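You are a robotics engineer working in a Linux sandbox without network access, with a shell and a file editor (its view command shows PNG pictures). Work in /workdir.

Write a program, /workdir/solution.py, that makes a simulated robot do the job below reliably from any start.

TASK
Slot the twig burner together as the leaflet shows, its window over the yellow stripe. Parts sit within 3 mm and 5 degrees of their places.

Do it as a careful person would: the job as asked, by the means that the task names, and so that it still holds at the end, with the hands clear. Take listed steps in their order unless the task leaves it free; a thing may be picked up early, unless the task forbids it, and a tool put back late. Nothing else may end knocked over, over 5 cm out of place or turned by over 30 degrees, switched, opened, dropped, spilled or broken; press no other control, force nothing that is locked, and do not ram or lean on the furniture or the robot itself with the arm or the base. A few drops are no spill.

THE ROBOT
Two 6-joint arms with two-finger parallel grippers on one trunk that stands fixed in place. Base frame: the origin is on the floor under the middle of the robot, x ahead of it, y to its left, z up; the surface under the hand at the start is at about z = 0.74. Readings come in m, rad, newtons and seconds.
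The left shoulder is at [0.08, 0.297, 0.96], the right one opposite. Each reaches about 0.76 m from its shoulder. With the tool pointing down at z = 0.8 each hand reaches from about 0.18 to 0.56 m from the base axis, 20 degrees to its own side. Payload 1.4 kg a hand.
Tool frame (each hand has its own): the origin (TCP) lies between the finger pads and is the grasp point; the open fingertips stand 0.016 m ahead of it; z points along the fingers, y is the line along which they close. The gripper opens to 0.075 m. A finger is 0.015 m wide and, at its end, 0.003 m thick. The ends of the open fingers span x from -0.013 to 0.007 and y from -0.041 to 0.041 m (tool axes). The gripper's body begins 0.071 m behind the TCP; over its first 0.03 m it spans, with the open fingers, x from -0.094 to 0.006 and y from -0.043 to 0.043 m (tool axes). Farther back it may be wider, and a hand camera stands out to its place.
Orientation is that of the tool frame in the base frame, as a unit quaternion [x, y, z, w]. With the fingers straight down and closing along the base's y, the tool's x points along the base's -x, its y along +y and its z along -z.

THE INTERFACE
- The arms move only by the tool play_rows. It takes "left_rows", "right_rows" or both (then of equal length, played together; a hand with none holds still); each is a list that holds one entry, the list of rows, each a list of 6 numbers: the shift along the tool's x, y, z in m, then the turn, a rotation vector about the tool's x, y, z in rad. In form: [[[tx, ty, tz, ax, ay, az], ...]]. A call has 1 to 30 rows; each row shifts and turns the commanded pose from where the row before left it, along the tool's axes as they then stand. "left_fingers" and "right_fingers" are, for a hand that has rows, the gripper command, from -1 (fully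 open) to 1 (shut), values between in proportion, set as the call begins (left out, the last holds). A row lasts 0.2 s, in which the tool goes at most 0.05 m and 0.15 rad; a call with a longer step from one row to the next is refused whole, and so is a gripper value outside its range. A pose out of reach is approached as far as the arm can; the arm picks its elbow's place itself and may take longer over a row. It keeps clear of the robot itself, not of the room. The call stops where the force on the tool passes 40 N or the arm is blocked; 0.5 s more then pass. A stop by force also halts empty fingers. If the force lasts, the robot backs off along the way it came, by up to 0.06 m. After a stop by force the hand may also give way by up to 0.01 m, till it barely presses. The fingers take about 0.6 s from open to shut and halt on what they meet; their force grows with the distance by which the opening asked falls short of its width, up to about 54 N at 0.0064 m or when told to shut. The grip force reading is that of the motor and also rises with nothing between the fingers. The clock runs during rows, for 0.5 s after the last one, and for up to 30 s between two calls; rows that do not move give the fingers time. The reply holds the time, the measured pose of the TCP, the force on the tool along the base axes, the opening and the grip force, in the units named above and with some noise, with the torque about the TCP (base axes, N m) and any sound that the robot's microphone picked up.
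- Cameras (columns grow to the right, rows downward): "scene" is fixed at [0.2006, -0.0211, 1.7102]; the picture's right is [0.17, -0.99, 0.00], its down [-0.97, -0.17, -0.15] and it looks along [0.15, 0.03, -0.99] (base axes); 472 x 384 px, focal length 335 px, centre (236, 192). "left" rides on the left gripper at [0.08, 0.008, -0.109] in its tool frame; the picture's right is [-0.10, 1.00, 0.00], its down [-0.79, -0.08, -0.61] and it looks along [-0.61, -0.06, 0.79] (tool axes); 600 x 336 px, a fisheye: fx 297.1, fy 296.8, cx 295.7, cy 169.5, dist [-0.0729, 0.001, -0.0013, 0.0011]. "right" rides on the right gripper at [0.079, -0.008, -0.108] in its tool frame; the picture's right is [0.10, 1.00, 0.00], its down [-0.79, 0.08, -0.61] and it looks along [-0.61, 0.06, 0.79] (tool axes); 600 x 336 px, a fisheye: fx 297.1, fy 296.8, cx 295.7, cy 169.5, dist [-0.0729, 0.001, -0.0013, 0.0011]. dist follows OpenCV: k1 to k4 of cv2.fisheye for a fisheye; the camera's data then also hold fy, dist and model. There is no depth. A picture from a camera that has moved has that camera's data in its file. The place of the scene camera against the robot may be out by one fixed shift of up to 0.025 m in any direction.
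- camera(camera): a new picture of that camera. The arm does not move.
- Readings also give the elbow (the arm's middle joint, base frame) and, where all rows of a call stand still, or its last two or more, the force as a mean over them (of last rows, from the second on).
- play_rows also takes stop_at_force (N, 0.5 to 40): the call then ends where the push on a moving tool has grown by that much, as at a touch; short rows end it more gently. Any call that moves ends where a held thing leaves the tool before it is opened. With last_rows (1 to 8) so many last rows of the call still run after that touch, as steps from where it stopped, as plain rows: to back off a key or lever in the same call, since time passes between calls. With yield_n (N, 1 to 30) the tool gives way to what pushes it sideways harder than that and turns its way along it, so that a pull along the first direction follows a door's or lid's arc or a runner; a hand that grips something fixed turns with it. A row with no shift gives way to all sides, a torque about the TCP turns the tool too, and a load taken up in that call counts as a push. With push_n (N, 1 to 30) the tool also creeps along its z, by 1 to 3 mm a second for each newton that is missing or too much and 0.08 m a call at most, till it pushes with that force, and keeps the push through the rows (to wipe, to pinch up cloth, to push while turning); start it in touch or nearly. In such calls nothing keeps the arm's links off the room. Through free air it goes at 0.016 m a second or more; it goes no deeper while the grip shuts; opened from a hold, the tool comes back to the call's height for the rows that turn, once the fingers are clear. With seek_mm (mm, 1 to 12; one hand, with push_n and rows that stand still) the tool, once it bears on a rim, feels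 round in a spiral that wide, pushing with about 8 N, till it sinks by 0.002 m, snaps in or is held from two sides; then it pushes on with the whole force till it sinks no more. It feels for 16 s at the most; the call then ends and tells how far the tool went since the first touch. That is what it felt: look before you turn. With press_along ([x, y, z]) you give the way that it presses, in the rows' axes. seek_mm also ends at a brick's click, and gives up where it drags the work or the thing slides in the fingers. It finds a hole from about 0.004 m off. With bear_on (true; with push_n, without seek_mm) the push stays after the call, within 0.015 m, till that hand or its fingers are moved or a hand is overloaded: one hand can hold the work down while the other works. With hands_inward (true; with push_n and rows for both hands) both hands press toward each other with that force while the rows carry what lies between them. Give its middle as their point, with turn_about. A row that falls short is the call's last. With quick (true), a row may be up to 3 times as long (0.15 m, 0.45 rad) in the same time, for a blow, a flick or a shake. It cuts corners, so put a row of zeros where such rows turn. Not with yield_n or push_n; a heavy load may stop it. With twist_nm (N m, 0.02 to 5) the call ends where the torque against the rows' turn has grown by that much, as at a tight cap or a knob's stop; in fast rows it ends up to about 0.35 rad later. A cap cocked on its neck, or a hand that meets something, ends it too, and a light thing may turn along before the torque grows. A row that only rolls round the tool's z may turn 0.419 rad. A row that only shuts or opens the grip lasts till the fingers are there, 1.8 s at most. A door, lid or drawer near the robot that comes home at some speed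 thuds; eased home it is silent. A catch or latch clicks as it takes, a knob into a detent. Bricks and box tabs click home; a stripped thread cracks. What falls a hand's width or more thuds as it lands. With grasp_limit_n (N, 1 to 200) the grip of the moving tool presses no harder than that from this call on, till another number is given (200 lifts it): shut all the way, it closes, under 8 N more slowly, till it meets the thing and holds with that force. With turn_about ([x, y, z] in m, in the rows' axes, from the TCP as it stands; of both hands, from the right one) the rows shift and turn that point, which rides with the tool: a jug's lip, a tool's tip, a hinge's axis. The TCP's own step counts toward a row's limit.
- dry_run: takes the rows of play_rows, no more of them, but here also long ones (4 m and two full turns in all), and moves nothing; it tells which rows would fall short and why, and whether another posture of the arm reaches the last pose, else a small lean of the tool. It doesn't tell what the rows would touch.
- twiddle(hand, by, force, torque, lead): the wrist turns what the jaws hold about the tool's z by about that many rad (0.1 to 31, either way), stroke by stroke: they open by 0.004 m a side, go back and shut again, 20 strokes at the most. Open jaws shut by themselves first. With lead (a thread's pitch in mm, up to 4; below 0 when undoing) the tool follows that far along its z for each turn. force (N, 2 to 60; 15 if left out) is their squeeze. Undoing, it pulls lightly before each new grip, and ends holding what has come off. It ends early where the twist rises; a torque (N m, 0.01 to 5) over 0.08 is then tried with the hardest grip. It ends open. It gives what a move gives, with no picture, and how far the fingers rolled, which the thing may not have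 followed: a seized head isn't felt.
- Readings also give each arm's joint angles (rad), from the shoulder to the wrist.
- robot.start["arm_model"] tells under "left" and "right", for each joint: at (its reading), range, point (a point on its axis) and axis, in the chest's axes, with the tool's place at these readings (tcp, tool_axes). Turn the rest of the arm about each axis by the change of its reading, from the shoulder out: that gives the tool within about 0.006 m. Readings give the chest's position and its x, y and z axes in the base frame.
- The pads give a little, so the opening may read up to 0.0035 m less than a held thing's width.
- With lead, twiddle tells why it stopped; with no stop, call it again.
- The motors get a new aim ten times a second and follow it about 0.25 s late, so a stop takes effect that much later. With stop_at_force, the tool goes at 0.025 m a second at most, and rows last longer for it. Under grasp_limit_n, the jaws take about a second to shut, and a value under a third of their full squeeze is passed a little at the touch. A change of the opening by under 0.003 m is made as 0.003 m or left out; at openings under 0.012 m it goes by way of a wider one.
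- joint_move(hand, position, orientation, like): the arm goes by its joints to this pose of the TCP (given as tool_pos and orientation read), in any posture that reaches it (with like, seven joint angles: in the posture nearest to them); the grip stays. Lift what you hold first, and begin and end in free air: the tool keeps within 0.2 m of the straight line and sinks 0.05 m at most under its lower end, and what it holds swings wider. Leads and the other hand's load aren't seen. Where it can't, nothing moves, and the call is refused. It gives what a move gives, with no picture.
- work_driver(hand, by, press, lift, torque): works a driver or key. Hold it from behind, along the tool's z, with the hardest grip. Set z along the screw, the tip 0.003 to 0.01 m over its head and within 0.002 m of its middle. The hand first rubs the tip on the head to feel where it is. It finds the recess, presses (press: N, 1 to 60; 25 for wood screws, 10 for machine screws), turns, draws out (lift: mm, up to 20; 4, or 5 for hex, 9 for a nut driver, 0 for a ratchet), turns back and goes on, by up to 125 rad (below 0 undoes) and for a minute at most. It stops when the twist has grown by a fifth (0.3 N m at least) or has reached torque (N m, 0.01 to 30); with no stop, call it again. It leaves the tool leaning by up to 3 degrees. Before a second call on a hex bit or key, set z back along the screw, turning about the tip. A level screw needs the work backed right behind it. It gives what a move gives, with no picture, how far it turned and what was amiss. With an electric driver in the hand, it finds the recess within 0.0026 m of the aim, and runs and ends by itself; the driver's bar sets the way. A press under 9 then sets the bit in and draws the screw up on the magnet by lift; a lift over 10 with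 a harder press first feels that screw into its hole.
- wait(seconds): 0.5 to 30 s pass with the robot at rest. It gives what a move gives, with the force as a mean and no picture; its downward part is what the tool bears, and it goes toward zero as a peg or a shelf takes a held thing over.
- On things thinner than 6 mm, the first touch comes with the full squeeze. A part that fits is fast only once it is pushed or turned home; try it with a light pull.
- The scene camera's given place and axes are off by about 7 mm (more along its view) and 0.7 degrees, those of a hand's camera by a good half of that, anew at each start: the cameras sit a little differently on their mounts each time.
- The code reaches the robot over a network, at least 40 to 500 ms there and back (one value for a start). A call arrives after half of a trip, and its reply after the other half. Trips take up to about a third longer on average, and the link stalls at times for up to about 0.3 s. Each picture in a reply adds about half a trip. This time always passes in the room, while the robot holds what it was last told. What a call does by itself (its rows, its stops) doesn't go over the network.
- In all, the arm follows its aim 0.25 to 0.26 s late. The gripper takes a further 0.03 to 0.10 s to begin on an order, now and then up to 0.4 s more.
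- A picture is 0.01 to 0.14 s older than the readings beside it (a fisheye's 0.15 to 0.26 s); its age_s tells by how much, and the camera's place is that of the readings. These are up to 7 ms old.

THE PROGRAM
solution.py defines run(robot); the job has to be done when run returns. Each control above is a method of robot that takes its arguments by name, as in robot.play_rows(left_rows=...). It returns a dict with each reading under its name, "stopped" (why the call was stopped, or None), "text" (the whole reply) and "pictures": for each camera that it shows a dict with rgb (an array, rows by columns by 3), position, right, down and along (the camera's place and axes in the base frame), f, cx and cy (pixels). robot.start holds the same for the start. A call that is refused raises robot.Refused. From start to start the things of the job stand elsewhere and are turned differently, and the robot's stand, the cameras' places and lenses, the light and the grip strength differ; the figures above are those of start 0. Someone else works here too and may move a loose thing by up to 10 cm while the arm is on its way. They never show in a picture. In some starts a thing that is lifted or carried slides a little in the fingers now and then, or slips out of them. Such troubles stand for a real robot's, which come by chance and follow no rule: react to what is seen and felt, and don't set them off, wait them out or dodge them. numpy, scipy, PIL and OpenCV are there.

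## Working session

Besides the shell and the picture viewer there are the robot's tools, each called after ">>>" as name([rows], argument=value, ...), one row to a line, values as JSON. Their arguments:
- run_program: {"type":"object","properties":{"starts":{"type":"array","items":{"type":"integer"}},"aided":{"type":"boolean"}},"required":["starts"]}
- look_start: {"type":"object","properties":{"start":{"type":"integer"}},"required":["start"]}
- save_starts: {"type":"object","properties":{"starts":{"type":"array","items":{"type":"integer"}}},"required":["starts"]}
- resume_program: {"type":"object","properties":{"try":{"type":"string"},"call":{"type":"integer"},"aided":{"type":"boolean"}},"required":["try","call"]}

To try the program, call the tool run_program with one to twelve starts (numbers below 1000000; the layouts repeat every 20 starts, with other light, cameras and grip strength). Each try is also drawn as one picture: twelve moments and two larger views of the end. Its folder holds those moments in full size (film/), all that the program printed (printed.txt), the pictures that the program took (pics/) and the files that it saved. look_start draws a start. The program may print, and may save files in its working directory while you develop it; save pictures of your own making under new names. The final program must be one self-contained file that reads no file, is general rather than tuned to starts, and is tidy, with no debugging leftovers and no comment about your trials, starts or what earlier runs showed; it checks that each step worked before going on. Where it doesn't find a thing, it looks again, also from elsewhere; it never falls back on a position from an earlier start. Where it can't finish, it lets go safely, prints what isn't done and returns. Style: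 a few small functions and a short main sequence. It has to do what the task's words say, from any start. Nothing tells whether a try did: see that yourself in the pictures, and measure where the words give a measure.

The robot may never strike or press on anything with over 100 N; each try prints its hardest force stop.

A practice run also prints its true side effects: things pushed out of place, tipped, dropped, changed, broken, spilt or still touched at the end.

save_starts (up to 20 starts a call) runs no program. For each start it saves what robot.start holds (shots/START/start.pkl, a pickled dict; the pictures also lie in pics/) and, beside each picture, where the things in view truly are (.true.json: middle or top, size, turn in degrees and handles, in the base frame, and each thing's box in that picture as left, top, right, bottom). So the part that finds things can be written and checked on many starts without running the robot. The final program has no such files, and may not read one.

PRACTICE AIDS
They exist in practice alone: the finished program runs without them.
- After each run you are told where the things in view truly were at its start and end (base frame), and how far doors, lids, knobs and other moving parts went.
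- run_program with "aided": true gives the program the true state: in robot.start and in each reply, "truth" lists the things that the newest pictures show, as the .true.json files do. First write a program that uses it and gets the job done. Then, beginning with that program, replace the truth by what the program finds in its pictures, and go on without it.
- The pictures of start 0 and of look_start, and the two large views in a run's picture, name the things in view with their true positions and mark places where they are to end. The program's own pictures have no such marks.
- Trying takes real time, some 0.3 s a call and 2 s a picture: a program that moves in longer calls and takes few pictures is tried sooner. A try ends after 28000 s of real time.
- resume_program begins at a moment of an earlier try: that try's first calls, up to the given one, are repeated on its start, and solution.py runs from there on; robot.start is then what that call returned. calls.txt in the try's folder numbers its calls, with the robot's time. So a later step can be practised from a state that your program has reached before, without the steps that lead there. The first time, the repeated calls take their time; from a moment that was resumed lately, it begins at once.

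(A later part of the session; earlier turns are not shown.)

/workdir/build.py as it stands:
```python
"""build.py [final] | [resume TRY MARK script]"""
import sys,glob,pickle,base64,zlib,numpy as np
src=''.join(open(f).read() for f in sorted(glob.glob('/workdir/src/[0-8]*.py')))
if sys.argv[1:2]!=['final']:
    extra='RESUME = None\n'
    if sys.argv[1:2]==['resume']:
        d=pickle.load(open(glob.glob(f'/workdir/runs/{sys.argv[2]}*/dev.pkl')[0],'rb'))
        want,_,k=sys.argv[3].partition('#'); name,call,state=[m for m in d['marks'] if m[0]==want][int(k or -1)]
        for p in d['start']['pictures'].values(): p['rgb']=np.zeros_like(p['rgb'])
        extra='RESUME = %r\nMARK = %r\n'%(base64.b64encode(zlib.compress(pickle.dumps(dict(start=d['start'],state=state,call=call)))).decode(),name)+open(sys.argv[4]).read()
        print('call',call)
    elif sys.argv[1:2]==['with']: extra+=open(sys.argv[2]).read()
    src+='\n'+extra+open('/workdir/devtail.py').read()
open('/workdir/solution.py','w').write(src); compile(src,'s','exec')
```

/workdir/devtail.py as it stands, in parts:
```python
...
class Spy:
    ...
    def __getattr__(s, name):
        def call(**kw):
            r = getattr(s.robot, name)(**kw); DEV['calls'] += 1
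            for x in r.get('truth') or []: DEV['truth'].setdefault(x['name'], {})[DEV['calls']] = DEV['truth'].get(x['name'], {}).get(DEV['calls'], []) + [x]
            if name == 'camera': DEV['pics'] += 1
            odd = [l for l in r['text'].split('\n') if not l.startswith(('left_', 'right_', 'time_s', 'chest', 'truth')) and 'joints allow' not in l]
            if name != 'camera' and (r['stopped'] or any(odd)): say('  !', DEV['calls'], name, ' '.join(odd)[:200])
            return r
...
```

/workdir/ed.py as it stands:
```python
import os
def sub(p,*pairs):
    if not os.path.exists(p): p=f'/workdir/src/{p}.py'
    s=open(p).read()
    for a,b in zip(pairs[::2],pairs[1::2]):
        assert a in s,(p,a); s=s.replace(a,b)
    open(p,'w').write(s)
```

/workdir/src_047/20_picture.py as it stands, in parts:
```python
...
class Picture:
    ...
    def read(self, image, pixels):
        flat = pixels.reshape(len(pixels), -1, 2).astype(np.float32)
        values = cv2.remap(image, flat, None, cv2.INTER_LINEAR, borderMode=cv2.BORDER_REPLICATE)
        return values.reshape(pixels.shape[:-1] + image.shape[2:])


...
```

```bash
cd /workdir && grep -v '^$' runs/050_start170/log.txt | cut -c1-200 | head -90
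```

```text
  grip right (0, 30, 0, 22, 2.2, 0.0)
look 0 r 
  * shifted foot plate
| foot plate ok n156 q0.75 d18.7/1.8 SLID0.62 | fire grate ok n256 q0.72 d2.3/0.4   grip right (0, 35, 0, 22, 2.2, 0.0)
look 1 r | fire grate ok n200 q0.78 d8.4/1.4 
look 2 r | fire grate ok n198 q0.79 d1.3/0.2 
look 3 r | fire grate ok n193 q0.76 d0.7/0.0 
  ! 50 play_rows stops so far: 1, the hardest at 40 N stopped in row 1 (right hand): the force on the tool passed its limit at 40 N (the readings are from after the stop); the commanded pose is now th
  > gripped off [ 137.2 -262.9   -3.7] [ -0.    0.  -20.9] sd [3.1 2.9 0.5] [0.1 0.1 0.7] F [-14.7  -2.2  23. ] w 0.066 lag [0. 0. 0.] tcp in part [ 2.5 -2.3 30.2] call 50
  ! 51 play_rows stops so far: 1, the hardest at 40 N
  ! 52 play_rows stops so far: 1, the hardest at 40 N
  ! 53 play_rows stops so far: 1, the hardest at 40 N
look 4 s 
  search scene fire grate 0.33 [ 612.5 -190.   -25. ]
look 5 r 
  bearing right fire grate 0.48 0.69 215
| fire grate ok n236 q0.69 d2.3/0.3   grip right (0, 25, -15, 22, 2.2, 0.4)
  ! 56 play_rows stops so far: 1, the hardest at 40 N
look 6 r | foot plate ok n165 q0.74 d0.8/0.3 | fire grate ok n263 q0.76 d12.6/1.3 
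  grip right (0, 30, 0, 22, 2.2, 0.1)
  ! 58 play_rows stops so far: 1, the hardest at 40 N
look 7 r | fire grate ok n209 q0.80 d2.4/0.4 
  ! 60 play_rows stops so far: 1, the hardest at 40 N
  ! 61 play_rows stops so far: 1, the hardest at 40 N
  ! 62 play_rows stops so far: 1, the hardest at 40 N
  ! 63 play_rows stops so far: 1, the hardest at 40 N
  ! 64 play_rows stops so far: 1, the hardest at 40 N
look 8 r | fire grate ok n199 q0.81 d1.2/0.1 
  ! 66 play_rows stops so far: 1, the hardest at 40 N
  ! 67 play_rows stops so far: 1, the hardest at 40 N
  ! 68 play_rows stops so far: 1, the hardest at 40 N
  ! 69 play_rows stops so far: 1, the hardest at 40 N
  ! 70 play_rows stops so far: 1, the hardest at 40 N
look 9 r | fire grate ok n197 q0.78 d1.0/0.1 
  ! 72 play_rows stops so far: 1, the hardest at 40 N
  ! 73 play_rows stops so far: 1, the hardest at 40 N
  ! 74 play_rows stops so far: 1, the hardest at 40 N
  ! 75 play_rows stops so far: 1, the hardest at 40 N
  ! 76 play_rows stops so far: 1, the hardest at 40 N
  > gripped off [ 148.7 -261.3   -3.9] [ -0.    0.  -20.2] sd [2.6 2.3 0.5] [0.1 0.1 0.6] F [-5.3 -1.3 10.3] w 0.0544 lag [22.8  2.5 37.9] tcp in part [15.2  6.6 29.8] call 76
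  ! 77 play_rows stops so far: 1, the hardest at 40 N
  ! 78 play_rows stops so far: 1, the hardest at 40 N
  * slip fire grate [ 608.7 -169.3  753.8]
  ! 79 play_rows stops so far: 1, the hardest at 40 N
  ! 80 play_rows stops so far: 1, the hardest at 40 N
  ! 81 play_rows stops so far: 1, the hardest at 40 N
== mark slip fire grate call 81
  ! 82 play_rows stops so far: 1, the hardest at 40 N
  ! 83 play_rows stops so far: 1, the hardest at 40 N
  ! 84 play_rows stops so far: 1, the hardest at 40 N
look 10 l 
  search left fire grate 0.26 [222.5 442.5  85. ]
  ! 86 play_rows stops so far: 1, the hardest at 40 N
  ! 87 play_rows stops so far: 1, the hardest at 40 N
look 11 r 
  search right fire grate 0.61 [ 607.5 -187.5  -25. ]
look 12 r 
  bearing right fire grate 0.62 0.71 210
| fire grate ok n227 q0.69 d1.0/0.1   grip right (0, 30, 0, 22, 2.2, 0.1)
  ! 90 play_rows stops so far: 1, the hardest at 40 N
look 13 r | foot plate ok n203 q0.79 d2.0/0.3 | fire grate ok n258 q0.75 d8.4/0.1 
  grip right (0, 30, 0, 22, 2.2, 0.1)
  ! 92 play_rows stops so far: 1, the hardest at 40 N
look 14 r | fire grate ok n225 q0.78 d1.9/0.1 
  ! 94 play_rows stops so far: 1, the hardest at 40 N
  ! 95 play_rows stops so far: 1, the hardest at 40 N
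  ! 96 play_rows stops so far: 1, the hardest at 40 N
  ! 97 play_rows stops so far: 1, the hardest at 40 N
  ! 98 play_rows stops so far: 1, the hardest at 40 N
look 15 r | fire grate ok n199 q0.80 d0.8/0.2 
  ! 100 play_rows stops so far: 1, the hardest at 40 N
  ! 101 play_rows stops so far: 1, the hardest at 40 N
  ! 102 play_rows stops so far: 1, the hardest at 40 N
  ! 103 play_rows stops so far: 1, the hardest at 40 N
  ! 104 play_rows stops so far: 1, the hardest at 40 N
look 16 r | fire grate ok n198 q0.77 d0.4/0.1 
  ! 106 play_rows stops so far: 1, the hardest at 40 N
  ! 107 play_rows stops so far: 1, the hardest at 40 N
  ! 108 play_rows stops so far: 1, the hardest at 40 N
  ! 109 play_rows stops so far: 1, the hardest at 40 N
  ! 110 play_rows stops so far: 1, the hardest at 40 N
  > gripped off [ 149.2 -260.9   -3.9] [ -0.    0.  -21.3] sd [1.8 2.1 0.5] [0.1 0.1 0.5] F [-3.7 -0.4  8.9] w 0.0541 lag [21.9  5.  37.9] tcp in part [ 9.2  3.1 30.3] call 110
  ! 111 play_rows stops so far: 1, the hardest at 40 N
  ! 112 play_rows stops so far: 1, the hardest at 40 N
  * slip fire grate [ 609.  -173.9  750. ]
  ! 113 play_rows stops so far: 1, the hardest at 40 N
  ! 114 play_rows stops so far: 1, the hardest at 40 N
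  ! 115 play_rows stops so far: 1, the hardest at 40 N
== mark slip fire grate call 115
  ! 116 play_rows stops so far: 1, the hardest at 40 N
```

```bash
cd /workdir && PYTHONPATH=. python3 - <<'E'
from ed import sub
sub('35_part', '(0, 11, -11, 22, -22))', '(0, 11, -11))')
sub('60_plan', '+ (lean / 15) ** 2', '+ abs(lean) / 20')
E
python3 - <<'E'
s=open('/workdir/devtail.py').read()
s=s.replace("and 'joints allow' not in l]","and 'joints allow' not in l and not l.startswith('stops so far')]")
open('/workdir/devtail.py','w').write(s)
E
python3 build.py
```

```text
(no output)
```

>>> run_program(starts=[171,172,173,174,175,176,177,178,179,180,181,182])

```text
start 171: the program ran to its end; ended at 1452 s after 886 calls; force stops 0; side effects: none; picture: runs/051_start171/film.png
truly, at the start (base frame, m): side plate middle [0.495, 0.295, 0.808], turned 6.0 degrees; side plate middle [0.499, 0.259, 0.808], turned 6.0 degrees; plain plate middle [0.503, 0.223, 0.801], turned 6.0 degrees; window plate middle [0.507, 0.188, 0.801], turned 6.0 degrees; fire grate middle [0.492, -0.234, 0.752], turned -169.0 degrees; firebrick liner middle [0.525, -0.043, 0.803], turned -93.0 degrees; firebrick liner middle [0.522, -0.095, 0.803], turned -93.0 degrees; flue top middle [0.306, -0.119, 0.75], turned -114.0 degrees; lower pot bar middle [0.298, 0.277, 0.762], turned 17.0 degrees; upper pot bar middle [0.309, 0.238, 0.762], turned 17.0 degrees; bar comb middle [0.303, 0.257, 0.749], turned -73.0 degrees; plate comb middle [0.501, 0.241, 0.756], turned -84.0 degrees; burner foot plate middle [0.425, 0.075, 0.746], turned -90.0 degrees; liner comb middle [0.524, -0.069, 0.752], turned -93.0 degrees; blanket middle [0.469, -0.427, 0.763], its own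 corners [[0.333, -0.424, 0.741], [0.439, -0.472, 0.741], [0.537, -0.38, 0.745], [0.496, -0.512, 0.741]], 21% lying open; leaflet middle [0.726, 0.039, 0.873], turned -91.0 degrees
truly, at the end (base frame, m): side plate middle [0.383, -0.036, 0.751], turned -7.0 degrees; side plate middle [0.422, 0.155, 0.804], turned -1.0 degrees; plain plate middle [0.501, 0.226, 0.801], turned 6.0 degrees; window plate middle [0.507, 0.191, 0.801], turned 6.0 degrees; fire grate middle [0.422, 0.076, 0.756], turned 89.0 degrees; firebrick liner middle [0.422, 0.119, 0.801], turned -91.0 degrees; firebrick liner middle [0.421, 0.047, 0.801], turned -91.0 degrees; flue top middle [0.306, -0.119, 0.75], turned -114.0 degrees; lower pot bar middle [0.298, 0.277, 0.762], turned 17.0 degrees; upper pot bar middle [0.309, 0.238, 0.762], turned 17.0 degrees; bar comb middle [0.303, 0.257, 0.749], turned -73.0 degrees; blanket middle [0.469, -0.427, 0.763], its own corners [[0.333, -0.424, 0.741], [0.439, -0.472, 0.741], [0.537, -0.38, 0.745], [0.496, -0.512, 0.741]], 21% lying open; plate comb middle [0.501, 0.243, 0.756], turned -84.0 degrees; burner foot plate middle [0.422, 0.075, 0.746], turned -91.0 degrees
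Setback: the plain plate does not go in.
Setback: no hand reaches both the right side plate and its place.
Setback: no hand reaches both the right side plate and its place.
Setback: no hand reaches both the right side plate and its place.
Not done: the right side plate is not in its place.
Not done: the left side plate is not in its place.
Not done: the plain plate is not in its place.
Not done: the window plate is not in its place.
Not done: the flue top is not in its place.
Not done: the lower pot bar is not in its place.
Not done: the upper pot bar is not in its place.
calls 886 pics 218 cpu 102

start 172: the program ran to its end; ended at 466 s after 227 calls; force stops 0; side effects: none; picture: runs/051_start172/film.png
truly, at the start (base frame, m): side plate middle [0.483, 0.3, 0.808], turned 9.0 degrees; side plate middle [0.488, 0.265, 0.808], turned 9.0 degrees; plain plate middle [0.494, 0.229, 0.801], turned 9.0 degrees; window plate middle [0.5, 0.194, 0.801], turned 9.0 degrees; fire grate middle [0.278, 0.105, 0.752], turned 83.0 degrees; firebrick liner middle [0.526, -0.068, 0.803], turned -94.0 degrees; firebrick liner middle [0.523, -0.12, 0.803], turned -94.0 degrees; flue top middle [0.37, -0.114, 0.75], turned -115.0 degrees; lower pot bar middle [0.318, 0.233, 0.762], turned -7.0 degrees; upper pot bar middle [0.313, 0.194, 0.762], turned -7.0 degrees; bar comb middle [0.315, 0.213, 0.749], turned -97.0 degrees; burner foot plate middle [0.425, 0.075, 0.746], turned -90.0 degrees; plate comb middle [0.491, 0.247, 0.756], turned -81.0 degrees; liner comb middle [0.524, -0.094, 0.752], turned -94.0 degrees; leaflet middle [0.69, 0.058, 0.873], turned -90.0 degrees
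truly, at the end (base frame, m): side plate middle [0.483, 0.3, 0.808], turned 9.0 degrees; side plate middle [0.488, 0.265, 0.808], turned 9.0 degrees; plain plate middle [0.494, 0.229, 0.801], turned 9.0 degrees; window plate middle [0.5, 0.194, 0.801], turned 9.0 degrees; fire grate middle [0.287, 0.14, 0.761], turned 109.0 degrees; firebrick liner middle [0.526, -0.068, 0.803], turned -94.0 degrees; firebrick liner middle [0.523, -0.12, 0.803], turned -94.0 degrees; flue top middle [0.37, -0.114, 0.75], turned -115.0 degrees; lower pot bar middle [0.318, 0.234, 0.762], turned -7.0 degrees; upper pot bar middle [0.313, 0.194, 0.762], turned -7.0 degrees; blanket middle [0.469, -0.427, 0.763], its own corners [[0.333, -0.424, 0.741], [0.439, -0.472, 0.741], [0.538, -0.38, 0.745], [0.496, -0.512, 0.741]], 21% lying open; bar comb middle [0.315, 0.214, 0.749], turned -97.0 degrees; plate comb middle [0.491, 0.247, 0.756], turned -81.0 degrees; burner foot plate middle [0.425, 0.075, 0.746], turned -90.0 degrees; liner comb middle [0.524, -0.094, 0.752], turned -94.0 degrees
Setback: the fire grate is not to be found.
Setback: the fire grate is not to be found.
Setback: the fire grate is not to be found.
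Setback: the fire grate is not to be found.
Not done: the fire grate is not in its place.
Not done: the left liner is not in its place.
Not done: the right liner is not in its place.
Not done: the right side plate is not in its place.
Not done: the left side plate is not in its place.
Not done: the plain plate is not in its place.
Not done: the window plate is not in its place.
Not done: the flue top is not in its place.
Not done: the lower pot bar is not in its place.
Not done: the upper pot bar is not in its place.
calls 227 pics 82 cpu 67

start 173: the program ran to its end; ended at 974 s after 611 calls; force stops 0; side effects: none; picture: runs/051_start173/film.png
truly, at the start (base frame, m): side plate middle [0.525, 0.359, 0.808], turned -2.0 degrees; side plate middle [0.523, 0.323, 0.808], turned -2.0 degrees; plain plate middle [0.522, 0.287, 0.801], turned -2.0 degrees; window plate middle [0.52, 0.251, 0.801], turned -2.0 degrees; fire grate middle [0.316, -0.121, 0.752], turned -162.0 degrees; firebrick liner middle [0.594, -0.055, 0.803], turned -88.0 degrees; firebrick liner middle [0.596, -0.107, 0.803], turned -88.0 degrees; flue top middle [0.472, -0.151, 0.75], turned 92.0 degrees; lower pot bar middle [0.362, 0.312, 0.762], turned -14.0 degrees; upper pot bar middle [0.353, 0.274, 0.762], turned -14.0 degrees; burner foot plate middle [0.475, 0.125, 0.746], turned -90.0 degrees; bar comb middle [0.357, 0.293, 0.749], turned -104.0 degrees; liner comb middle [0.595, -0.081, 0.752], turned -88.0 degrees; plate comb middle [0.523, 0.305, 0.756], turned -92.0 degrees
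truly, at the end (base frame, m): side plate middle [0.475, 0.077, 0.807], turned 0.0 degrees; side plate middle [0.475, 0.173, 0.807], turned 0.0 degrees; plain plate middle [0.523, 0.125, 0.807], turned -90.0 degrees; window plate middle [0.427, 0.125, 0.807], turned -90.0 degrees; fire grate middle [0.476, 0.126, 0.756], turned -90.0 degrees; firebrick liner middle [0.475, 0.161, 0.801], turned -90.0 degrees; flue top middle [0.475, 0.126, 0.872], turned 90.0 degrees; lower pot bar middle [0.475, 0.126, 0.884], turned 0.0 degrees; upper pot bar middle [0.475, 0.125, 0.884], turned -90.0 degrees; bar comb middle [0.357, 0.292, 0.749], turned -104.0 degrees; blanket middle [0.519, -0.377, 0.763], its own corners [[0.383, -0.374, 0.741], [0.489, -0.422, 0.741], [0.587, -0.33, 0.745], [0.546, -0.462, 0.741]], 21% lying open; plate comb middle [0.523, 0.305, 0.756], turned -92.0 degrees; burner foot plate middle [0.475, 0.125, 0.746], turned -90.0 degrees
calls 611 pics 157 cpu 63

start 174: the program ran to its end; ended at 904 s after 523 calls; force stops 0; side effects: none; picture: runs/051_start174/film.png
truly, at the start (base frame, m): side plate middle [0.429, 0.266, 0.808], turned 1.0 degrees; side plate middle [0.43, 0.23, 0.808], turned 1.0 degrees; plain plate middle [0.43, 0.194, 0.801], turned 1.0 degrees; window plate middle [0.431, 0.158, 0.801], turned 1.0 degrees; fire grate middle [0.216, -0.131, 0.752], turned 107.0 degrees; firebrick liner middle [0.513, -0.099, 0.803], turned -93.0 degrees; firebrick liner middle [0.511, -0.151, 0.803], turned -93.0 degrees; flue top middle [0.368, -0.216, 0.75], turned -134.0 degrees; lower pot bar middle [0.264, 0.222, 0.762], turned -18.0 degrees; upper pot bar middle [0.251, 0.184, 0.762], turned -18.0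 degrees; burner foot plate middle [0.375, 0.025, 0.746], turned -90.0 degrees; liner comb middle [0.512, -0.125, 0.752], turned -93.0 degrees; bar comb middle [0.257, 0.203, 0.749], turned -108.0 degrees; plate comb middle [0.43, 0.212, 0.756], turned -89.0 degrees; leaflet middle [0.678, 0.037, 0.873], turned -89.0 degrees; blanket middle [0.419, -0.477, 0.763], its own corners [[0.283, -0.474, 0.741], [0.389, -0.522, 0.741], [0.488, -0.43, 0.745], [0.446, -0.562, 0.741]], 21% lying open
truly, at the end (base frame, m): side plate middle [0.374, -0.023, 0.807], turned 0.0 degrees; side plate middle [0.374, 0.073, 0.807], turned 0.0 degrees; plain plate middle [0.423, 0.025, 0.807], turned -90.0 degrees; window plate middle [0.327, 0.025, 0.807], turned -90.0 degrees; fire grate middle [0.374, 0.026, 0.756], turned 90.0 degrees; firebrick liner middle [0.374, 0.061, 0.801], turned -90.0 degrees; firebrick liner middle [0.374, -0.011, 0.801], turned -90.0 degrees; flue top middle [0.374, 0.025, 0.872], turned -90.0 degrees; lower pot bar middle [0.374, 0.025, 0.885], turned 0.0 degrees; upper pot bar middle [0.374, 0.025, 0.885], turned -90.0 degrees; blanket middle [0.419, -0.477, 0.763], its own corners [[0.283, -0.474, 0.741], [0.389, -0.522, 0.741], [0.488, -0.43, 0.745], [0.446, -0.562, 0.741]], 21% lying open; bar comb middle [0.257, 0.203, 0.749], turned -108.0 degrees; plate comb middle [0.43, 0.213, 0.756], turned -89.0 degrees; liner comb middle [0.512, -0.127, 0.752], turned -93.0 degrees
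calls 523 pics 148 cpu 64

start 175: the program ran to its end; ended at 709 s after 510 calls; force stops 0; side effects: none; picture: runs/051_start175/film.png
truly, at the start (base frame, m): side plate middle [0.495, 0.264, 0.808], turned 1.0 degrees; side plate middle [0.496, 0.228, 0.808], turned 1.0 degrees; plain plate middle [0.497, 0.192, 0.801], turned 1.0 degrees; window plate middle [0.497, 0.156, 0.801], turned 1.0 degrees; fire grate middle [0.226, 0.022, 0.752], turned 80.0 degrees; firebrick liner middle [0.486, -0.1, 0.803], turned -80.0 degrees; firebrick liner middle [0.495, -0.151, 0.803], turned -80.0 degrees; flue top middle [0.382, -0.265, 0.75], turned -11.0 degrees; lower pot bar middle [0.278, 0.215, 0.762], turned 15.0 degrees; upper pot bar middle [0.289, 0.176, 0.762], turned 15.0 degrees; burner foot plate middle [0.375, 0.025, 0.746], turned -90.0 degrees; bar comb middle [0.284, 0.195, 0.749], turned -75.0 degrees; liner comb middle [0.491, -0.125, 0.752], turned -80.0 degrees; plate comb middle [0.496, 0.21, 0.756], turned -89.0 degrees; leaflet middle [0.674, 0.025, 0.873], turned -90.0 degrees
truly, at the end (base frame, m): side plate middle [0.376, -0.023, 0.807], turned 0.0 degrees; side plate middle [0.375, 0.073, 0.807], turned 0.0 degrees; plain plate middle [0.424, 0.025, 0.807], turned -90.0 degrees; window plate middle [0.328, 0.024, 0.807], turned -90.0 degrees; fire grate middle [0.374, 0.026, 0.756], turned 90.0 degrees; firebrick liner middle [0.374, 0.061, 0.801], turned -90.0 degrees; firebrick liner middle [0.375, -0.011, 0.801], turned -90.0 degrees; flue top middle [0.375, 0.025, 0.872], turned -90.0 degrees; lower pot bar middle [0.375, 0.025, 0.884], turned 0.0 degrees; upper pot bar middle [0.375, 0.025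, 0.884], turned -90.0 degrees; blanket middle [0.419, -0.477, 0.763], its own corners [[0.283, -0.474, 0.741], [0.389, -0.522, 0.741], [0.488, -0.43, 0.745], [0.446, -0.562, 0.741]], 21% lying open; bar comb middle [0.283, 0.197, 0.749], turned -75.0 degrees; plate comb middle [0.496, 0.211, 0.756], turned -89.0 degrees; liner comb middle [0.491, -0.126, 0.752], turned -80.0 degrees
calls 510 pics 145 cpu 62

start 176: the program ran to its end; ended at 769 s after 533 calls; force stops 0; side effects: none; picture: runs/051_start176/film.png
truly, at the start (base frame, m): side plate middle [0.563, 0.245, 0.808], turned 2.0 degrees; side plate middle [0.564, 0.209, 0.808], turned 2.0 degrees; plain plate middle [0.565, 0.173, 0.801], turned 2.0 degrees; window plate middle [0.566, 0.137, 0.801], turned 2.0 degrees; fire grate middle [0.325, 0.054, 0.752], turned -72.0 degrees; firebrick liner middle [0.517, -0.132, 0.803], turned -78.0 degrees; firebrick liner middle [0.528, -0.183, 0.803], turned -78.0 degrees; flue top middle [0.36, -0.232, 0.75], turned 131.0 degrees; lower pot bar middle [0.393, 0.221, 0.762], turned -19.0 degrees; upper pot bar middle [0.38, 0.183, 0.762], turned -19.0 degrees; bar comb middle [0.386, 0.202, 0.749], turned -109.0 degrees; burner foot plate middle [0.475, 0.025, 0.746], turned -90.0 degrees; liner comb middle [0.522, -0.158, 0.752], turned -78.0 degrees; plate comb middle [0.564, 0.191, 0.756], turned -88.0 degrees
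truly, at the end (base frame, m): side plate middle [0.476, -0.023, 0.807], turned 0.0 degrees; side plate middle [0.476, 0.073, 0.807], turned 0.0 degrees; plain plate middle [0.523, 0.024, 0.807], turned -90.0 degrees; window plate middle [0.427, 0.025, 0.807], turned -90.0 degrees; fire grate middle [0.476, 0.026, 0.756], turned -90.0 degrees; firebrick liner middle [0.476, 0.061, 0.801], turned -90.0 degrees; flue top middle [0.475, 0.024, 0.872], turned 90.0 degrees; lower pot bar middle [0.476, 0.025, 0.885], turned 0.0 degrees; upper pot bar middle [0.476, 0.025, 0.885], turned -90.0 degrees; blanket middle [0.519, -0.477, 0.763], its own corners [[0.383, -0.474, 0.741], [0.489, -0.522, 0.741], [0.588, -0.43, 0.745], [0.546, -0.562, 0.741]], 21% lying open; bar comb middle [0.386, 0.201, 0.749], turned -109.0 degrees; liner comb middle [0.522, -0.158, 0.752], turned -78.0 degrees; plate comb middle [0.564, 0.191, 0.756], turned -89.0 degrees
calls 533 pics 152 cpu 79

start 177: the program ran to its end; ended at 703 s after 539 calls; force stops 0; side effects: none; picture: runs/051_start177/film.png
truly, at the start (base frame, m): side plate middle [0.487, 0.262, 0.808], turned -7.0 degrees; side plate middle [0.483, 0.226, 0.808], turned -7.0 degrees; plain plate middle [0.478, 0.19, 0.801], turned -7.0 degrees; window plate middle [0.474, 0.155, 0.801], turned -7.0 degrees; fire grate middle [0.285, -0.244, 0.752], turned 179.0 degrees; firebrick liner middle [0.545, -0.118, 0.803], turned -106.0 degrees; firebrick liner middle [0.531, -0.168, 0.803], turned -106.0 degrees; flue top middle [0.4, -0.155, 0.75], turned -83.0 degrees; lower pot bar middle [0.33, 0.238, 0.762], turned -3.0 degrees; upper pot bar middle [0.328, 0.198, 0.762], turned -3.0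 degrees; blanket middle [0.469, -0.477, 0.763], its own corners [[0.333, -0.474, 0.741], [0.439, -0.522, 0.741], [0.537, -0.43, 0.745], [0.496, -0.562, 0.741]], 21% lying open; bar comb middle [0.329, 0.218, 0.749], turned -93.0 degrees; plate comb middle [0.481, 0.208, 0.756], turned -97.0 degrees; liner comb middle [0.538, -0.143, 0.752], turned -106.0 degrees
truly, at the end (base frame, m): side plate middle [0.425, -0.023, 0.807], turned 0.0 degrees; side plate middle [0.426, 0.073, 0.807], turned 0.0 degrees; plain plate middle [0.473, 0.025, 0.807], turned -90.0 degrees; window plate middle [0.377, 0.025, 0.807], turned -90.0 degrees; fire grate middle [0.425, 0.026, 0.756], turned 90.0 degrees; firebrick liner middle [0.425, 0.061, 0.801], turned -90.0 degrees; flue top middle [0.425, 0.025, 0.872], turned -90.0 degrees; lower pot bar middle [0.425, 0.025, 0.885], turned 0.0 degrees; upper pot bar middle [0.425, 0.025, 0.885], turned -90.0 degrees; blanket middle [0.469, -0.477, 0.763], its own corners [[0.333, -0.474, 0.741], [0.439, -0.522, 0.741], [0.537, -0.43, 0.745], [0.496, -0.562, 0.741]], 21% lying open; bar comb middle [0.329, 0.219, 0.749], turned -93.0 degrees; plate comb middle [0.48, 0.209, 0.756], turned -97.0 degrees; liner comb middle [0.537, -0.145, 0.752], turned -106.0 degrees
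calls 539 pics 150 cpu 62

start 178: the program ran to its end; ended at 735 s after 529 calls; force stops 0; side effects: none; picture: runs/051_start178/film.png
truly, at the start (base frame, m): side plate middle [0.486, 0.305, 0.808], turned -9.0 degrees; side plate middle [0.48, 0.269, 0.808], turned -9.0 degrees; plain plate middle [0.474, 0.234, 0.801], turned -9.0 degrees; window plate middle [0.469, 0.198, 0.801], turned -9.0 degrees; fire grate middle [0.271, 0.088, 0.752], turned 45.0 degrees; firebrick liner middle [0.545, -0.079, 0.803], turned -99.0 degrees; firebrick liner middle [0.537, -0.13, 0.803], turned -99.0 degrees; flue top middle [0.339, -0.11, 0.75], turned -81.0 degrees; lower pot bar middle [0.333, 0.248, 0.762], turned -16.0 degrees; upper pot bar middle [0.322, 0.209, 0.762], turned -16.0 degrees; bar comb middle [0.327, 0.229, 0.749], turned -106.0 degrees; plate comb middle [0.477, 0.251, 0.756], turned -99.0 degrees; burner foot plate middle [0.425, 0.075, 0.746], turned -90.0 degrees; liner comb middle [0.541, -0.104, 0.752], turned -99.0 degrees
truly, at the end (base frame, m): side plate middle [0.425, 0.027, 0.807], turned 0.0 degrees; side plate middle [0.425, 0.123, 0.807], turned 0.0 degrees; plain plate middle [0.473, 0.075, 0.807], turned -90.0 degrees; window plate middle [0.377, 0.075, 0.807], turned -90.0 degrees; fire grate middle [0.426, 0.075, 0.756], turned -90.0 degrees; firebrick liner middle [0.425, 0.111, 0.801], turned -90.0 degrees; flue top middle [0.425, 0.075, 0.872], turned -90.0 degrees; lower pot bar middle [0.425, 0.075, 0.885], turned 0.0 degrees; upper pot bar middle [0.425, 0.076, 0.885], turned -90.0 degrees; blanket middle [0.469, -0.427, 0.763], its own corners [[0.333, -0.424, 0.741], [0.439,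 -0.472, 0.741], [0.537, -0.38, 0.745], [0.496, -0.512, 0.741]], 21% lying open; bar comb middle [0.327, 0.229, 0.749], turned -106.0 degrees; plate comb middle [0.477, 0.251, 0.756], turned -99.0 degrees; burner foot plate middle [0.425, 0.075, 0.746], turned -90.0 degrees
calls 529 pics 150 cpu 64

start 179: the program ran to its end; ended at 985 s after 598 calls; force stops 0; side effects: none; picture: runs/051_start179/film.png
truly, at the start (base frame, m): side plate middle [0.541, 0.242, 0.808], turned -1.0 degrees; side plate middle [0.54, 0.206, 0.808], turned -1.0 degrees; plain plate middle [0.54, 0.17, 0.801], turned -1.0 degrees; window plate middle [0.539, 0.134, 0.801], turned -1.0 degrees; fire grate middle [0.281, -0.097, 0.752], turned 79.0 degrees; firebrick liner middle [0.562, -0.13, 0.803], turned -89.0 degrees; firebrick liner middle [0.563, -0.182, 0.803], turned -89.0 degrees; flue top middle [0.357, -0.285, 0.75], turned -7.0 degrees; lower pot bar middle [0.34, 0.198, 0.762], turned 5.0 degrees; upper pot bar middle [0.344, 0.158, 0.762], turned 5.0 degrees; bar comb middle [0.342, 0.178, 0.749], turned -85.0 degrees; plate comb middle [0.54, 0.188, 0.756], turned -91.0 degrees; burner foot plate middle [0.425, 0.025, 0.746], turned -90.0 degrees; liner comb middle [0.563, -0.156, 0.752], turned -89.0 degrees
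truly, at the end (base frame, m): side plate middle [0.425, -0.023, 0.807], turned 0.0 degrees; side plate middle [0.426, 0.073, 0.807], turned 0.0 degrees; plain plate middle [0.473, 0.024, 0.807], turned -90.0 degrees; window plate middle [0.377, 0.025, 0.807], turned -90.0 degrees; fire grate middle [0.424, 0.026, 0.756], turned 90.0 degrees; firebrick liner middle [0.425, 0.061, 0.801], turned -90.0 degrees; flue top middle [0.425, 0.025, 0.872], turned -90.0 degrees; lower pot bar middle [0.425, 0.025, 0.884], turned 0.0 degrees; upper pot bar middle [0.425, 0.025, 0.884], turned -90.0 degrees; blanket middle [0.469, -0.477, 0.763], its own corners [[0.333, -0.474, 0.741], [0.439, -0.522, 0.741], [0.537, -0.43, 0.745], [0.496, -0.562, 0.741]], 21% lying open; bar comb middle [0.341, 0.18, 0.749], turned -85.0 degrees; plate comb middle [0.54, 0.188, 0.756], turned -91.0 degrees; liner comb middle [0.562, -0.157, 0.752], turned -89.0 degrees
calls 598 pics 161 cpu 68

start 180: the program ran to its end; ended at 948 s after 453 calls; force stops 1, the hardest at 44 N; side effects: none; picture: runs/051_start180/film.png
truly, at the start (base frame, m): side plate middle [0.443, 0.311, 0.808], turned -1.0 degrees; side plate middle [0.442, 0.275, 0.808], turned -1.0 degrees; plain plate middle [0.442, 0.239, 0.801], turned -1.0 degrees; window plate middle [0.442, 0.203, 0.801], turned -1.0 degrees; fire grate middle [0.233, -0.049, 0.752], turned -4.0 degrees; firebrick liner middle [0.51, -0.109, 0.803], turned -91.0 degrees; firebrick liner middle [0.509, -0.161, 0.803], turned -91.0 degrees; flue top middle [0.345, -0.19, 0.75], turned 3.0 degrees; lower pot bar middle [0.229, 0.22, 0.762], turned 8.0 degrees; upper pot bar middle [0.235, 0.181, 0.762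], turned 8.0 degrees; plate comb middle [0.442, 0.257, 0.756], turned -91.0 degrees; bar comb middle [0.232, 0.201, 0.749], turned -82.0 degrees; burner foot plate middle [0.375, 0.075, 0.746], turned -90.0 degrees; liner comb middle [0.51, -0.135, 0.752], turned -91.0 degrees; leaflet middle [0.678, 0.066, 0.873], turned -90.0 degrees
truly, at the end (base frame, m): side plate middle [0.446, 0.277, 0.808], turned -2.0 degrees; side plate middle [0.372, 0.164, 0.796], turned -3.0 degrees; plain plate middle [0.442, 0.241, 0.801], turned -2.0 degrees; window plate middle [0.441, 0.207, 0.801], turned -2.0 degrees; fire grate middle [0.375, 0.074, 0.756], turned -90.0 degrees; firebrick liner middle [0.376, 0.11, 0.801], turned -90.0 degrees; firebrick liner middle [0.376, 0.046, 0.801], turned -90.0 degrees; flue top middle [0.345, -0.19, 0.75], turned 3.0 degrees; lower pot bar middle [0.229, 0.22, 0.762], turned 8.0 degrees; upper pot bar middle [0.235, 0.181, 0.762], turned 8.0 degrees; blanket middle [0.419, -0.427, 0.763], its own corners [[0.283, -0.424, 0.741], [0.389, -0.472, 0.741], [0.487, -0.38, 0.745], [0.446, -0.512, 0.741]], 21% lying open; plate comb middle [0.442, 0.259, 0.756], turned -92.0 degrees; bar comb middle [0.232, 0.201, 0.749], turned -82.0 degrees; burner foot plate middle [0.375, 0.075, 0.746], turned -90.0 degrees; liner comb middle [0.509, -0.136, 0.752], turned -91.0 degrees
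Setback: the left side plate does not go in.
Setback: no hand reaches both the right side plate and its place.
Setback: no hand reaches both the right side plate and its place.
Setback: no hand reaches both the right side plate and its place.
Not done: the right side plate is not in its place.
Not done: the left side plate is not in its place.
Not done: the plain plate is not in its place.
Not done: the window plate is not in its place.
Not done: the flue top is not in its place.
Not done: the lower pot bar is not in its place.
Not done: the upper pot bar is not in its place.
calls 453 pics 126 cpu 113

start 181: the program ran to its end; ended at 792 s after 373 calls; force stops 0; side effects: none; picture: runs/051_start181/film.png
truly, at the start (base frame, m): side plate middle [0.437, 0.353, 0.808], turned 9.0 degrees; side plate middle [0.443, 0.317, 0.808], turned 9.0 degrees; plain plate middle [0.448, 0.281, 0.801], turned 9.0 degrees; window plate middle [0.454, 0.246, 0.801], turned 9.0 degrees; fire grate middle [0.236, 0.15, 0.752], turned 139.0 degrees; firebrick liner middle [0.491, -0.005, 0.803], turned -89.0 degrees; firebrick liner middle [0.492, -0.057, 0.803], turned -89.0 degrees; flue top middle [0.299, -0.068, 0.75], turned 114.0 degrees; lower pot bar middle [0.251, 0.342, 0.762], turned 17.0 degrees; upper pot bar middle [0.263, 0.303, 0.762], turned 17.0 degrees; bar comb middle [0.257, 0.322, 0.749], turned -73.0 degrees; burner foot plate middle [0.375, 0.125, 0.746], turned -90.0 degrees; plate comb middle [0.446, 0.299, 0.756], turned -81.0 degrees; liner comb middle [0.491, -0.031, 0.752], turned -89.0 degrees; leaflet middle [0.665, 0.151, 0.873], turned -93.0 degrees
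truly, at the end (base frame, m): side plate middle [0.437, 0.353, 0.808], turned 9.0 degrees; side plate middle [0.443, 0.317, 0.808], turned 9.0 degrees; plain plate middle [0.448, 0.281, 0.801], turned 9.0 degrees; window plate middle [0.454, 0.246, 0.801], turned 9.0 degrees; fire grate middle [0.268, 0.149, 0.758], turned 127.0 degrees; firebrick liner middle [0.491, -0.005, 0.803], turned -89.0 degrees; firebrick liner middle [0.492, -0.057, 0.803], turned -89.0 degrees; flue top middle [0.299, -0.068, 0.75], turned 114.0 degrees; lower pot bar middle [0.251, 0.342, 0.762], turned 17.0 degrees; upper pot bar middle [0.263, 0.303, 0.762], turned 17.0 degrees; bar comb middle [0.257, 0.322, 0.749], turned -73.0 degrees; blanket middle [0.419, -0.377, 0.763], its own corners [[0.283, -0.374, 0.741], [0.389, -0.422, 0.741], [0.487, -0.33, 0.745], [0.446, -0.462, 0.741]], 21% lying open; plate comb middle [0.446, 0.299, 0.756], turned -81.0 degrees; burner foot plate middle [0.375, 0.125, 0.746], turned -90.0 degrees
Setback: the fire grate could not be taken to its place.
Setback: the fire grate could not be taken to its place.
Setback: the fire grate could not be taken to its place.
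Setback: the fire grate could not be taken to its place.
Not done: the fire grate is not in its place.
Not done: the left liner is not in its place.
Not done: the right liner is not in its place.
Not done: the right side plate is not in its place.
Not done: the left side plate is not in its place.
Not done: the plain plate is not in its place.
Not done: the window plate is not in its place.
Not done: the flue top is not in its place.
Not done: the lower pot bar is not in its place.
Not done: the upper pot bar is not in its place.
calls 373 pics 147 cpu 112

start 182: the program ran to its end; ended at 710 s after 518 calls; force stops 0; side effects: none; picture: runs/051_start182/film.png
truly, at the start (base frame, m): side plate middle [0.518, 0.262, 0.808], turned -2.0 degrees; side plate middle [0.517, 0.227, 0.808], turned -2.0 degrees; plain plate middle [0.515, 0.191, 0.801], turned -2.0 degrees; window plate middle [0.514, 0.155, 0.801], turned -2.0 degrees; fire grate middle [0.289, 0.133, 0.752], turned -93.0 degrees; firebrick liner middle [0.45, -0.167, 0.803], turned -75.0 degrees; firebrick liner middle [0.463, -0.217, 0.803], turned -75.0 degrees; flue top middle [0.303, -0.238, 0.75], turned -156.0 degrees; lower pot bar middle [0.363, 0.25, 0.762], turned 0.0 degrees; upper pot bar middle [0.363, 0.21, 0.762], turned 0.0 degrees; bar comb middle [0.363, 0.23, 0.749], turned -90.0 degrees; burner foot plate middle [0.425, 0.025, 0.746], turned -90.0 degrees; liner comb middle [0.456, -0.192, 0.752], turned -75.0 degrees; plate comb middle [0.516, 0.209, 0.756], turned -92.0 degrees
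truly, at the end (base frame, m): side plate middle [0.425, -0.023, 0.807], turned 0.0 degrees; side plate middle [0.425, 0.073, 0.807], turned 0.0 degrees; plain plate middle [0.473, 0.025, 0.807], turned -90.0 degrees; window plate middle [0.377, 0.025, 0.807], turned -90.0 degrees; fire grate middle [0.425, 0.025, 0.756], turned -90.0 degrees; firebrick liner middle [0.425, 0.061, 0.801], turned -90.0 degrees; flue top middle [0.425, 0.025, 0.872], turned -90.0 degrees; lower pot bar middle [0.425, 0.025, 0.885], turned 0.0 degrees; upper pot bar middle [0.425, 0.025, 0.885], turned -90.0 degrees; blanket middle [0.469, -0.477, 0.763], its own corners [[0.333, -0.474, 0.741], [0.439, -0.522, 0.741], [0.538, -0.43, 0.745], [0.496, -0.562, 0.741]], 21% lying open; bar comb middle [0.363, 0.231, 0.749], turned -90.0 degrees; liner comb middle [0.456, -0.192, 0.752], turned -75.0 degrees; plate comb middle [0.516, 0.209, 0.756], turned -92.0 degrees
calls 518 pics 151 cpu 64
```

```bash
cd /workdir && ./sm 051 | cut -c1-700
```

```text
051_start171  |FG@30 r20x |LL@90 r35xx |RL@171 r20x |RSP@232 l15 |LSP@281 l15 * shifted foot plate  tops[ 29.2 -29.2] |PP@332 l35xx !558 joint 4 at its end (1 is a xxx * setback the plain plate does not go in  * shifted plate comb x |RSP@857  * setback no hand reaches both the right side plate and its place  |RSP@880  * setback no hand reaches both the right side plate and its place  |RSP@886  * setback no hand reaches both the right side plate and its place 
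051_start172  |FG@31 r15 !56 the held thing left the to  * slip fire grate [282.8  92.6 825.2]  S:s0.57  S:s0.36  S:l0.22  S:r0.22  S:l0.23  S:r0.25  S:l0.23  S:r0.21  S:l0.24  S:r0.28  * setback the fire grate is not to be found  |FG@100  S:s0.57  S:s0.36  S:l0.22  S:r0.22  S:l0.23  S:r0.26  S:l0.22  S:r0.22  S:l0.24  S:r0.27  |FG@145  S:s0.58  S:s0.36  S:l0.22  S:r0.23  S:l0.25  S:r0.27  S:l0.23  S:r0.24  S:l0.23  S:r0.24  * setback the fire grate is not to be found  |FG@189  S:s0.57  S:s0.35  S:l0.22  S:r0.23  S:l0.23  S:r0.3  S:l0.24  S:r0.22  S:l0.23  S:r0.24  * setback the fire grate is not to be found 
051_start173  |FG@28 l15 |LL@77 r55x |RL@145 r35 |RSP@197 l15 |LSP@248 l15x tops[ 35.7 -36.2] |PP@309 l50/-12 !326 the held thing left the to  * slip plain plate [515.3 280.9 782.7] l60/-12 |WP@393 l30 tops[ 35.8 -36.3] |FT@455 r45 |LPB@523 l15 |UPB@564 l30/20
051_start174  |FG@32 l-10 |LL@75 r15 |RL@118 r15 |RSP@163 l15 |LSP@213 l15 tops[ 36.1 -21.2] tops[ 36.3 -36.1] |PP@271 l30 |WP@333 l20 tops[ 37.2 -36.3] |FT@397 r15 |LPB@440 l15/35 |UPB@479 l10/35
051_start175  |FG@28 l-15 |LL@71 r15 |RL@126 r15 |RSP@170 l15 |LSP@216 l15 tops[ 36.6 -36.3] |PP@270 l25 |WP@331 l15 tops[ 36.6 -36.2] |FT@387 r15 |LPB@423 l10/35 |UPB@462 l10/20
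051_start176  |FG@39 r15x |LL@101 r30 |RL@149 r15 |RSP@192 l25 |LSP@235 l20 tops[ 36.3 -36. ] |PP@280 l50/-12 |WP@335 l25 tops[ 36.1 -36.5] |FT@402 r25 |LPB@444 l20 |UPB@483 l20/-30
051_start177  |FG@29 r15 |LL@68 r25 |RL@117 r15 |RSP@165 l15 |LSP@212 l15 tops[ 37. -19.7] tops[ 36.6 -36.1] |PP@272 l35 |WP@351 l15 tops[ 35.8 -37. ] |FT@410 r20 |LPB@449 l15 |UPB@491 l20/20
051_start178  |FG@31  S:s0.58 r15/-15 |LL@84 r35 |RL@134 r15 |RSP@179 l15 |LSP@225 l15 tops[ 36. -23.] tops[ 36.2 -36.4] |PP@285 l35 |WP@339 l15 tops[ 36.3 -36.4] |FT@398 l15 |LPB@444 l15 |UPB@483 l35/20
051_start179  |FG@31 l0/15 |LL@70 r20 |RL@123 r15 |RSP@171 l15 |LSP@226 l15 tops[ 36.2 -36.5] |PP@280 l40 |WP@353 l20 tops[ 37.5 -35.8] |FT@414 r15 !434 the held thing left the to  * slip flue top [ 391.8 -260.3  808.9]  S:s0.57 r15 !460 the held thing left the to  * slip flue top [ 423.7 -223.1  831.6]  S:l0.62 r15 |LPB@509 l15 |UPB@553 l15/-30
051_start180  |FG@37 r15L11 |LL@77 r25 |RL@123 r15 !141 the held thing left the to  * slip right liner [379.2  25.  785.6] l15 |RSP@203 l15 |LSP@247 l15 !272 the held thing left the to  * slip left side plate [377.8 128.4 769.7]  !302 the force on the tool pass l25xxxxx * setback the left side plate does not go in  |RSP@424  * setback no hand reaches both the right side plate and its place  |RSP@447  * setback no hand reaches both the right side plate and its place  |RSP@453  * setback no hand reaches both the right side plate and its place 
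051_start181  |FG@31 l-15 !48 the held thing left the to  * slip fire grate [279.6 144.  807.8]  S:s0.49  S:l0.24  S:r0.44  S:s0.5  S:l0.38  S:s0.5  S:l0.49  S:s0.5  |FG@124  S:s0.49  S:l0.18  S:r0.39  S:s0.48  S:l0.43  S:s0.49  S:l0.23  S:r0.42  S:s0.49  |FG@207  S:s0.48  S:l0.42  S:s0.49  S:l0.24  S:r0.41  S:s0.49  S:l0.24  S:r0.42  S:s0.49  |FG@292  S:s0.5  S:l0.23  S:r0.44  S:s0.49  S:l0.31  S:s0.49  S:l0.2  S:r0.39  S:s0.49 
051_start182  |FG@29 l0 |LL@71 r20 |RL@116 r15 |RSP@162 l15 |LSP@211 l15 tops[ 36.4 -36.4] |PP@260 l40 |WP@338 l20 tops[ 36.3 -36.6] |FT@399 r15 |LPB@434 l15 |UPB@472 l20/20
```

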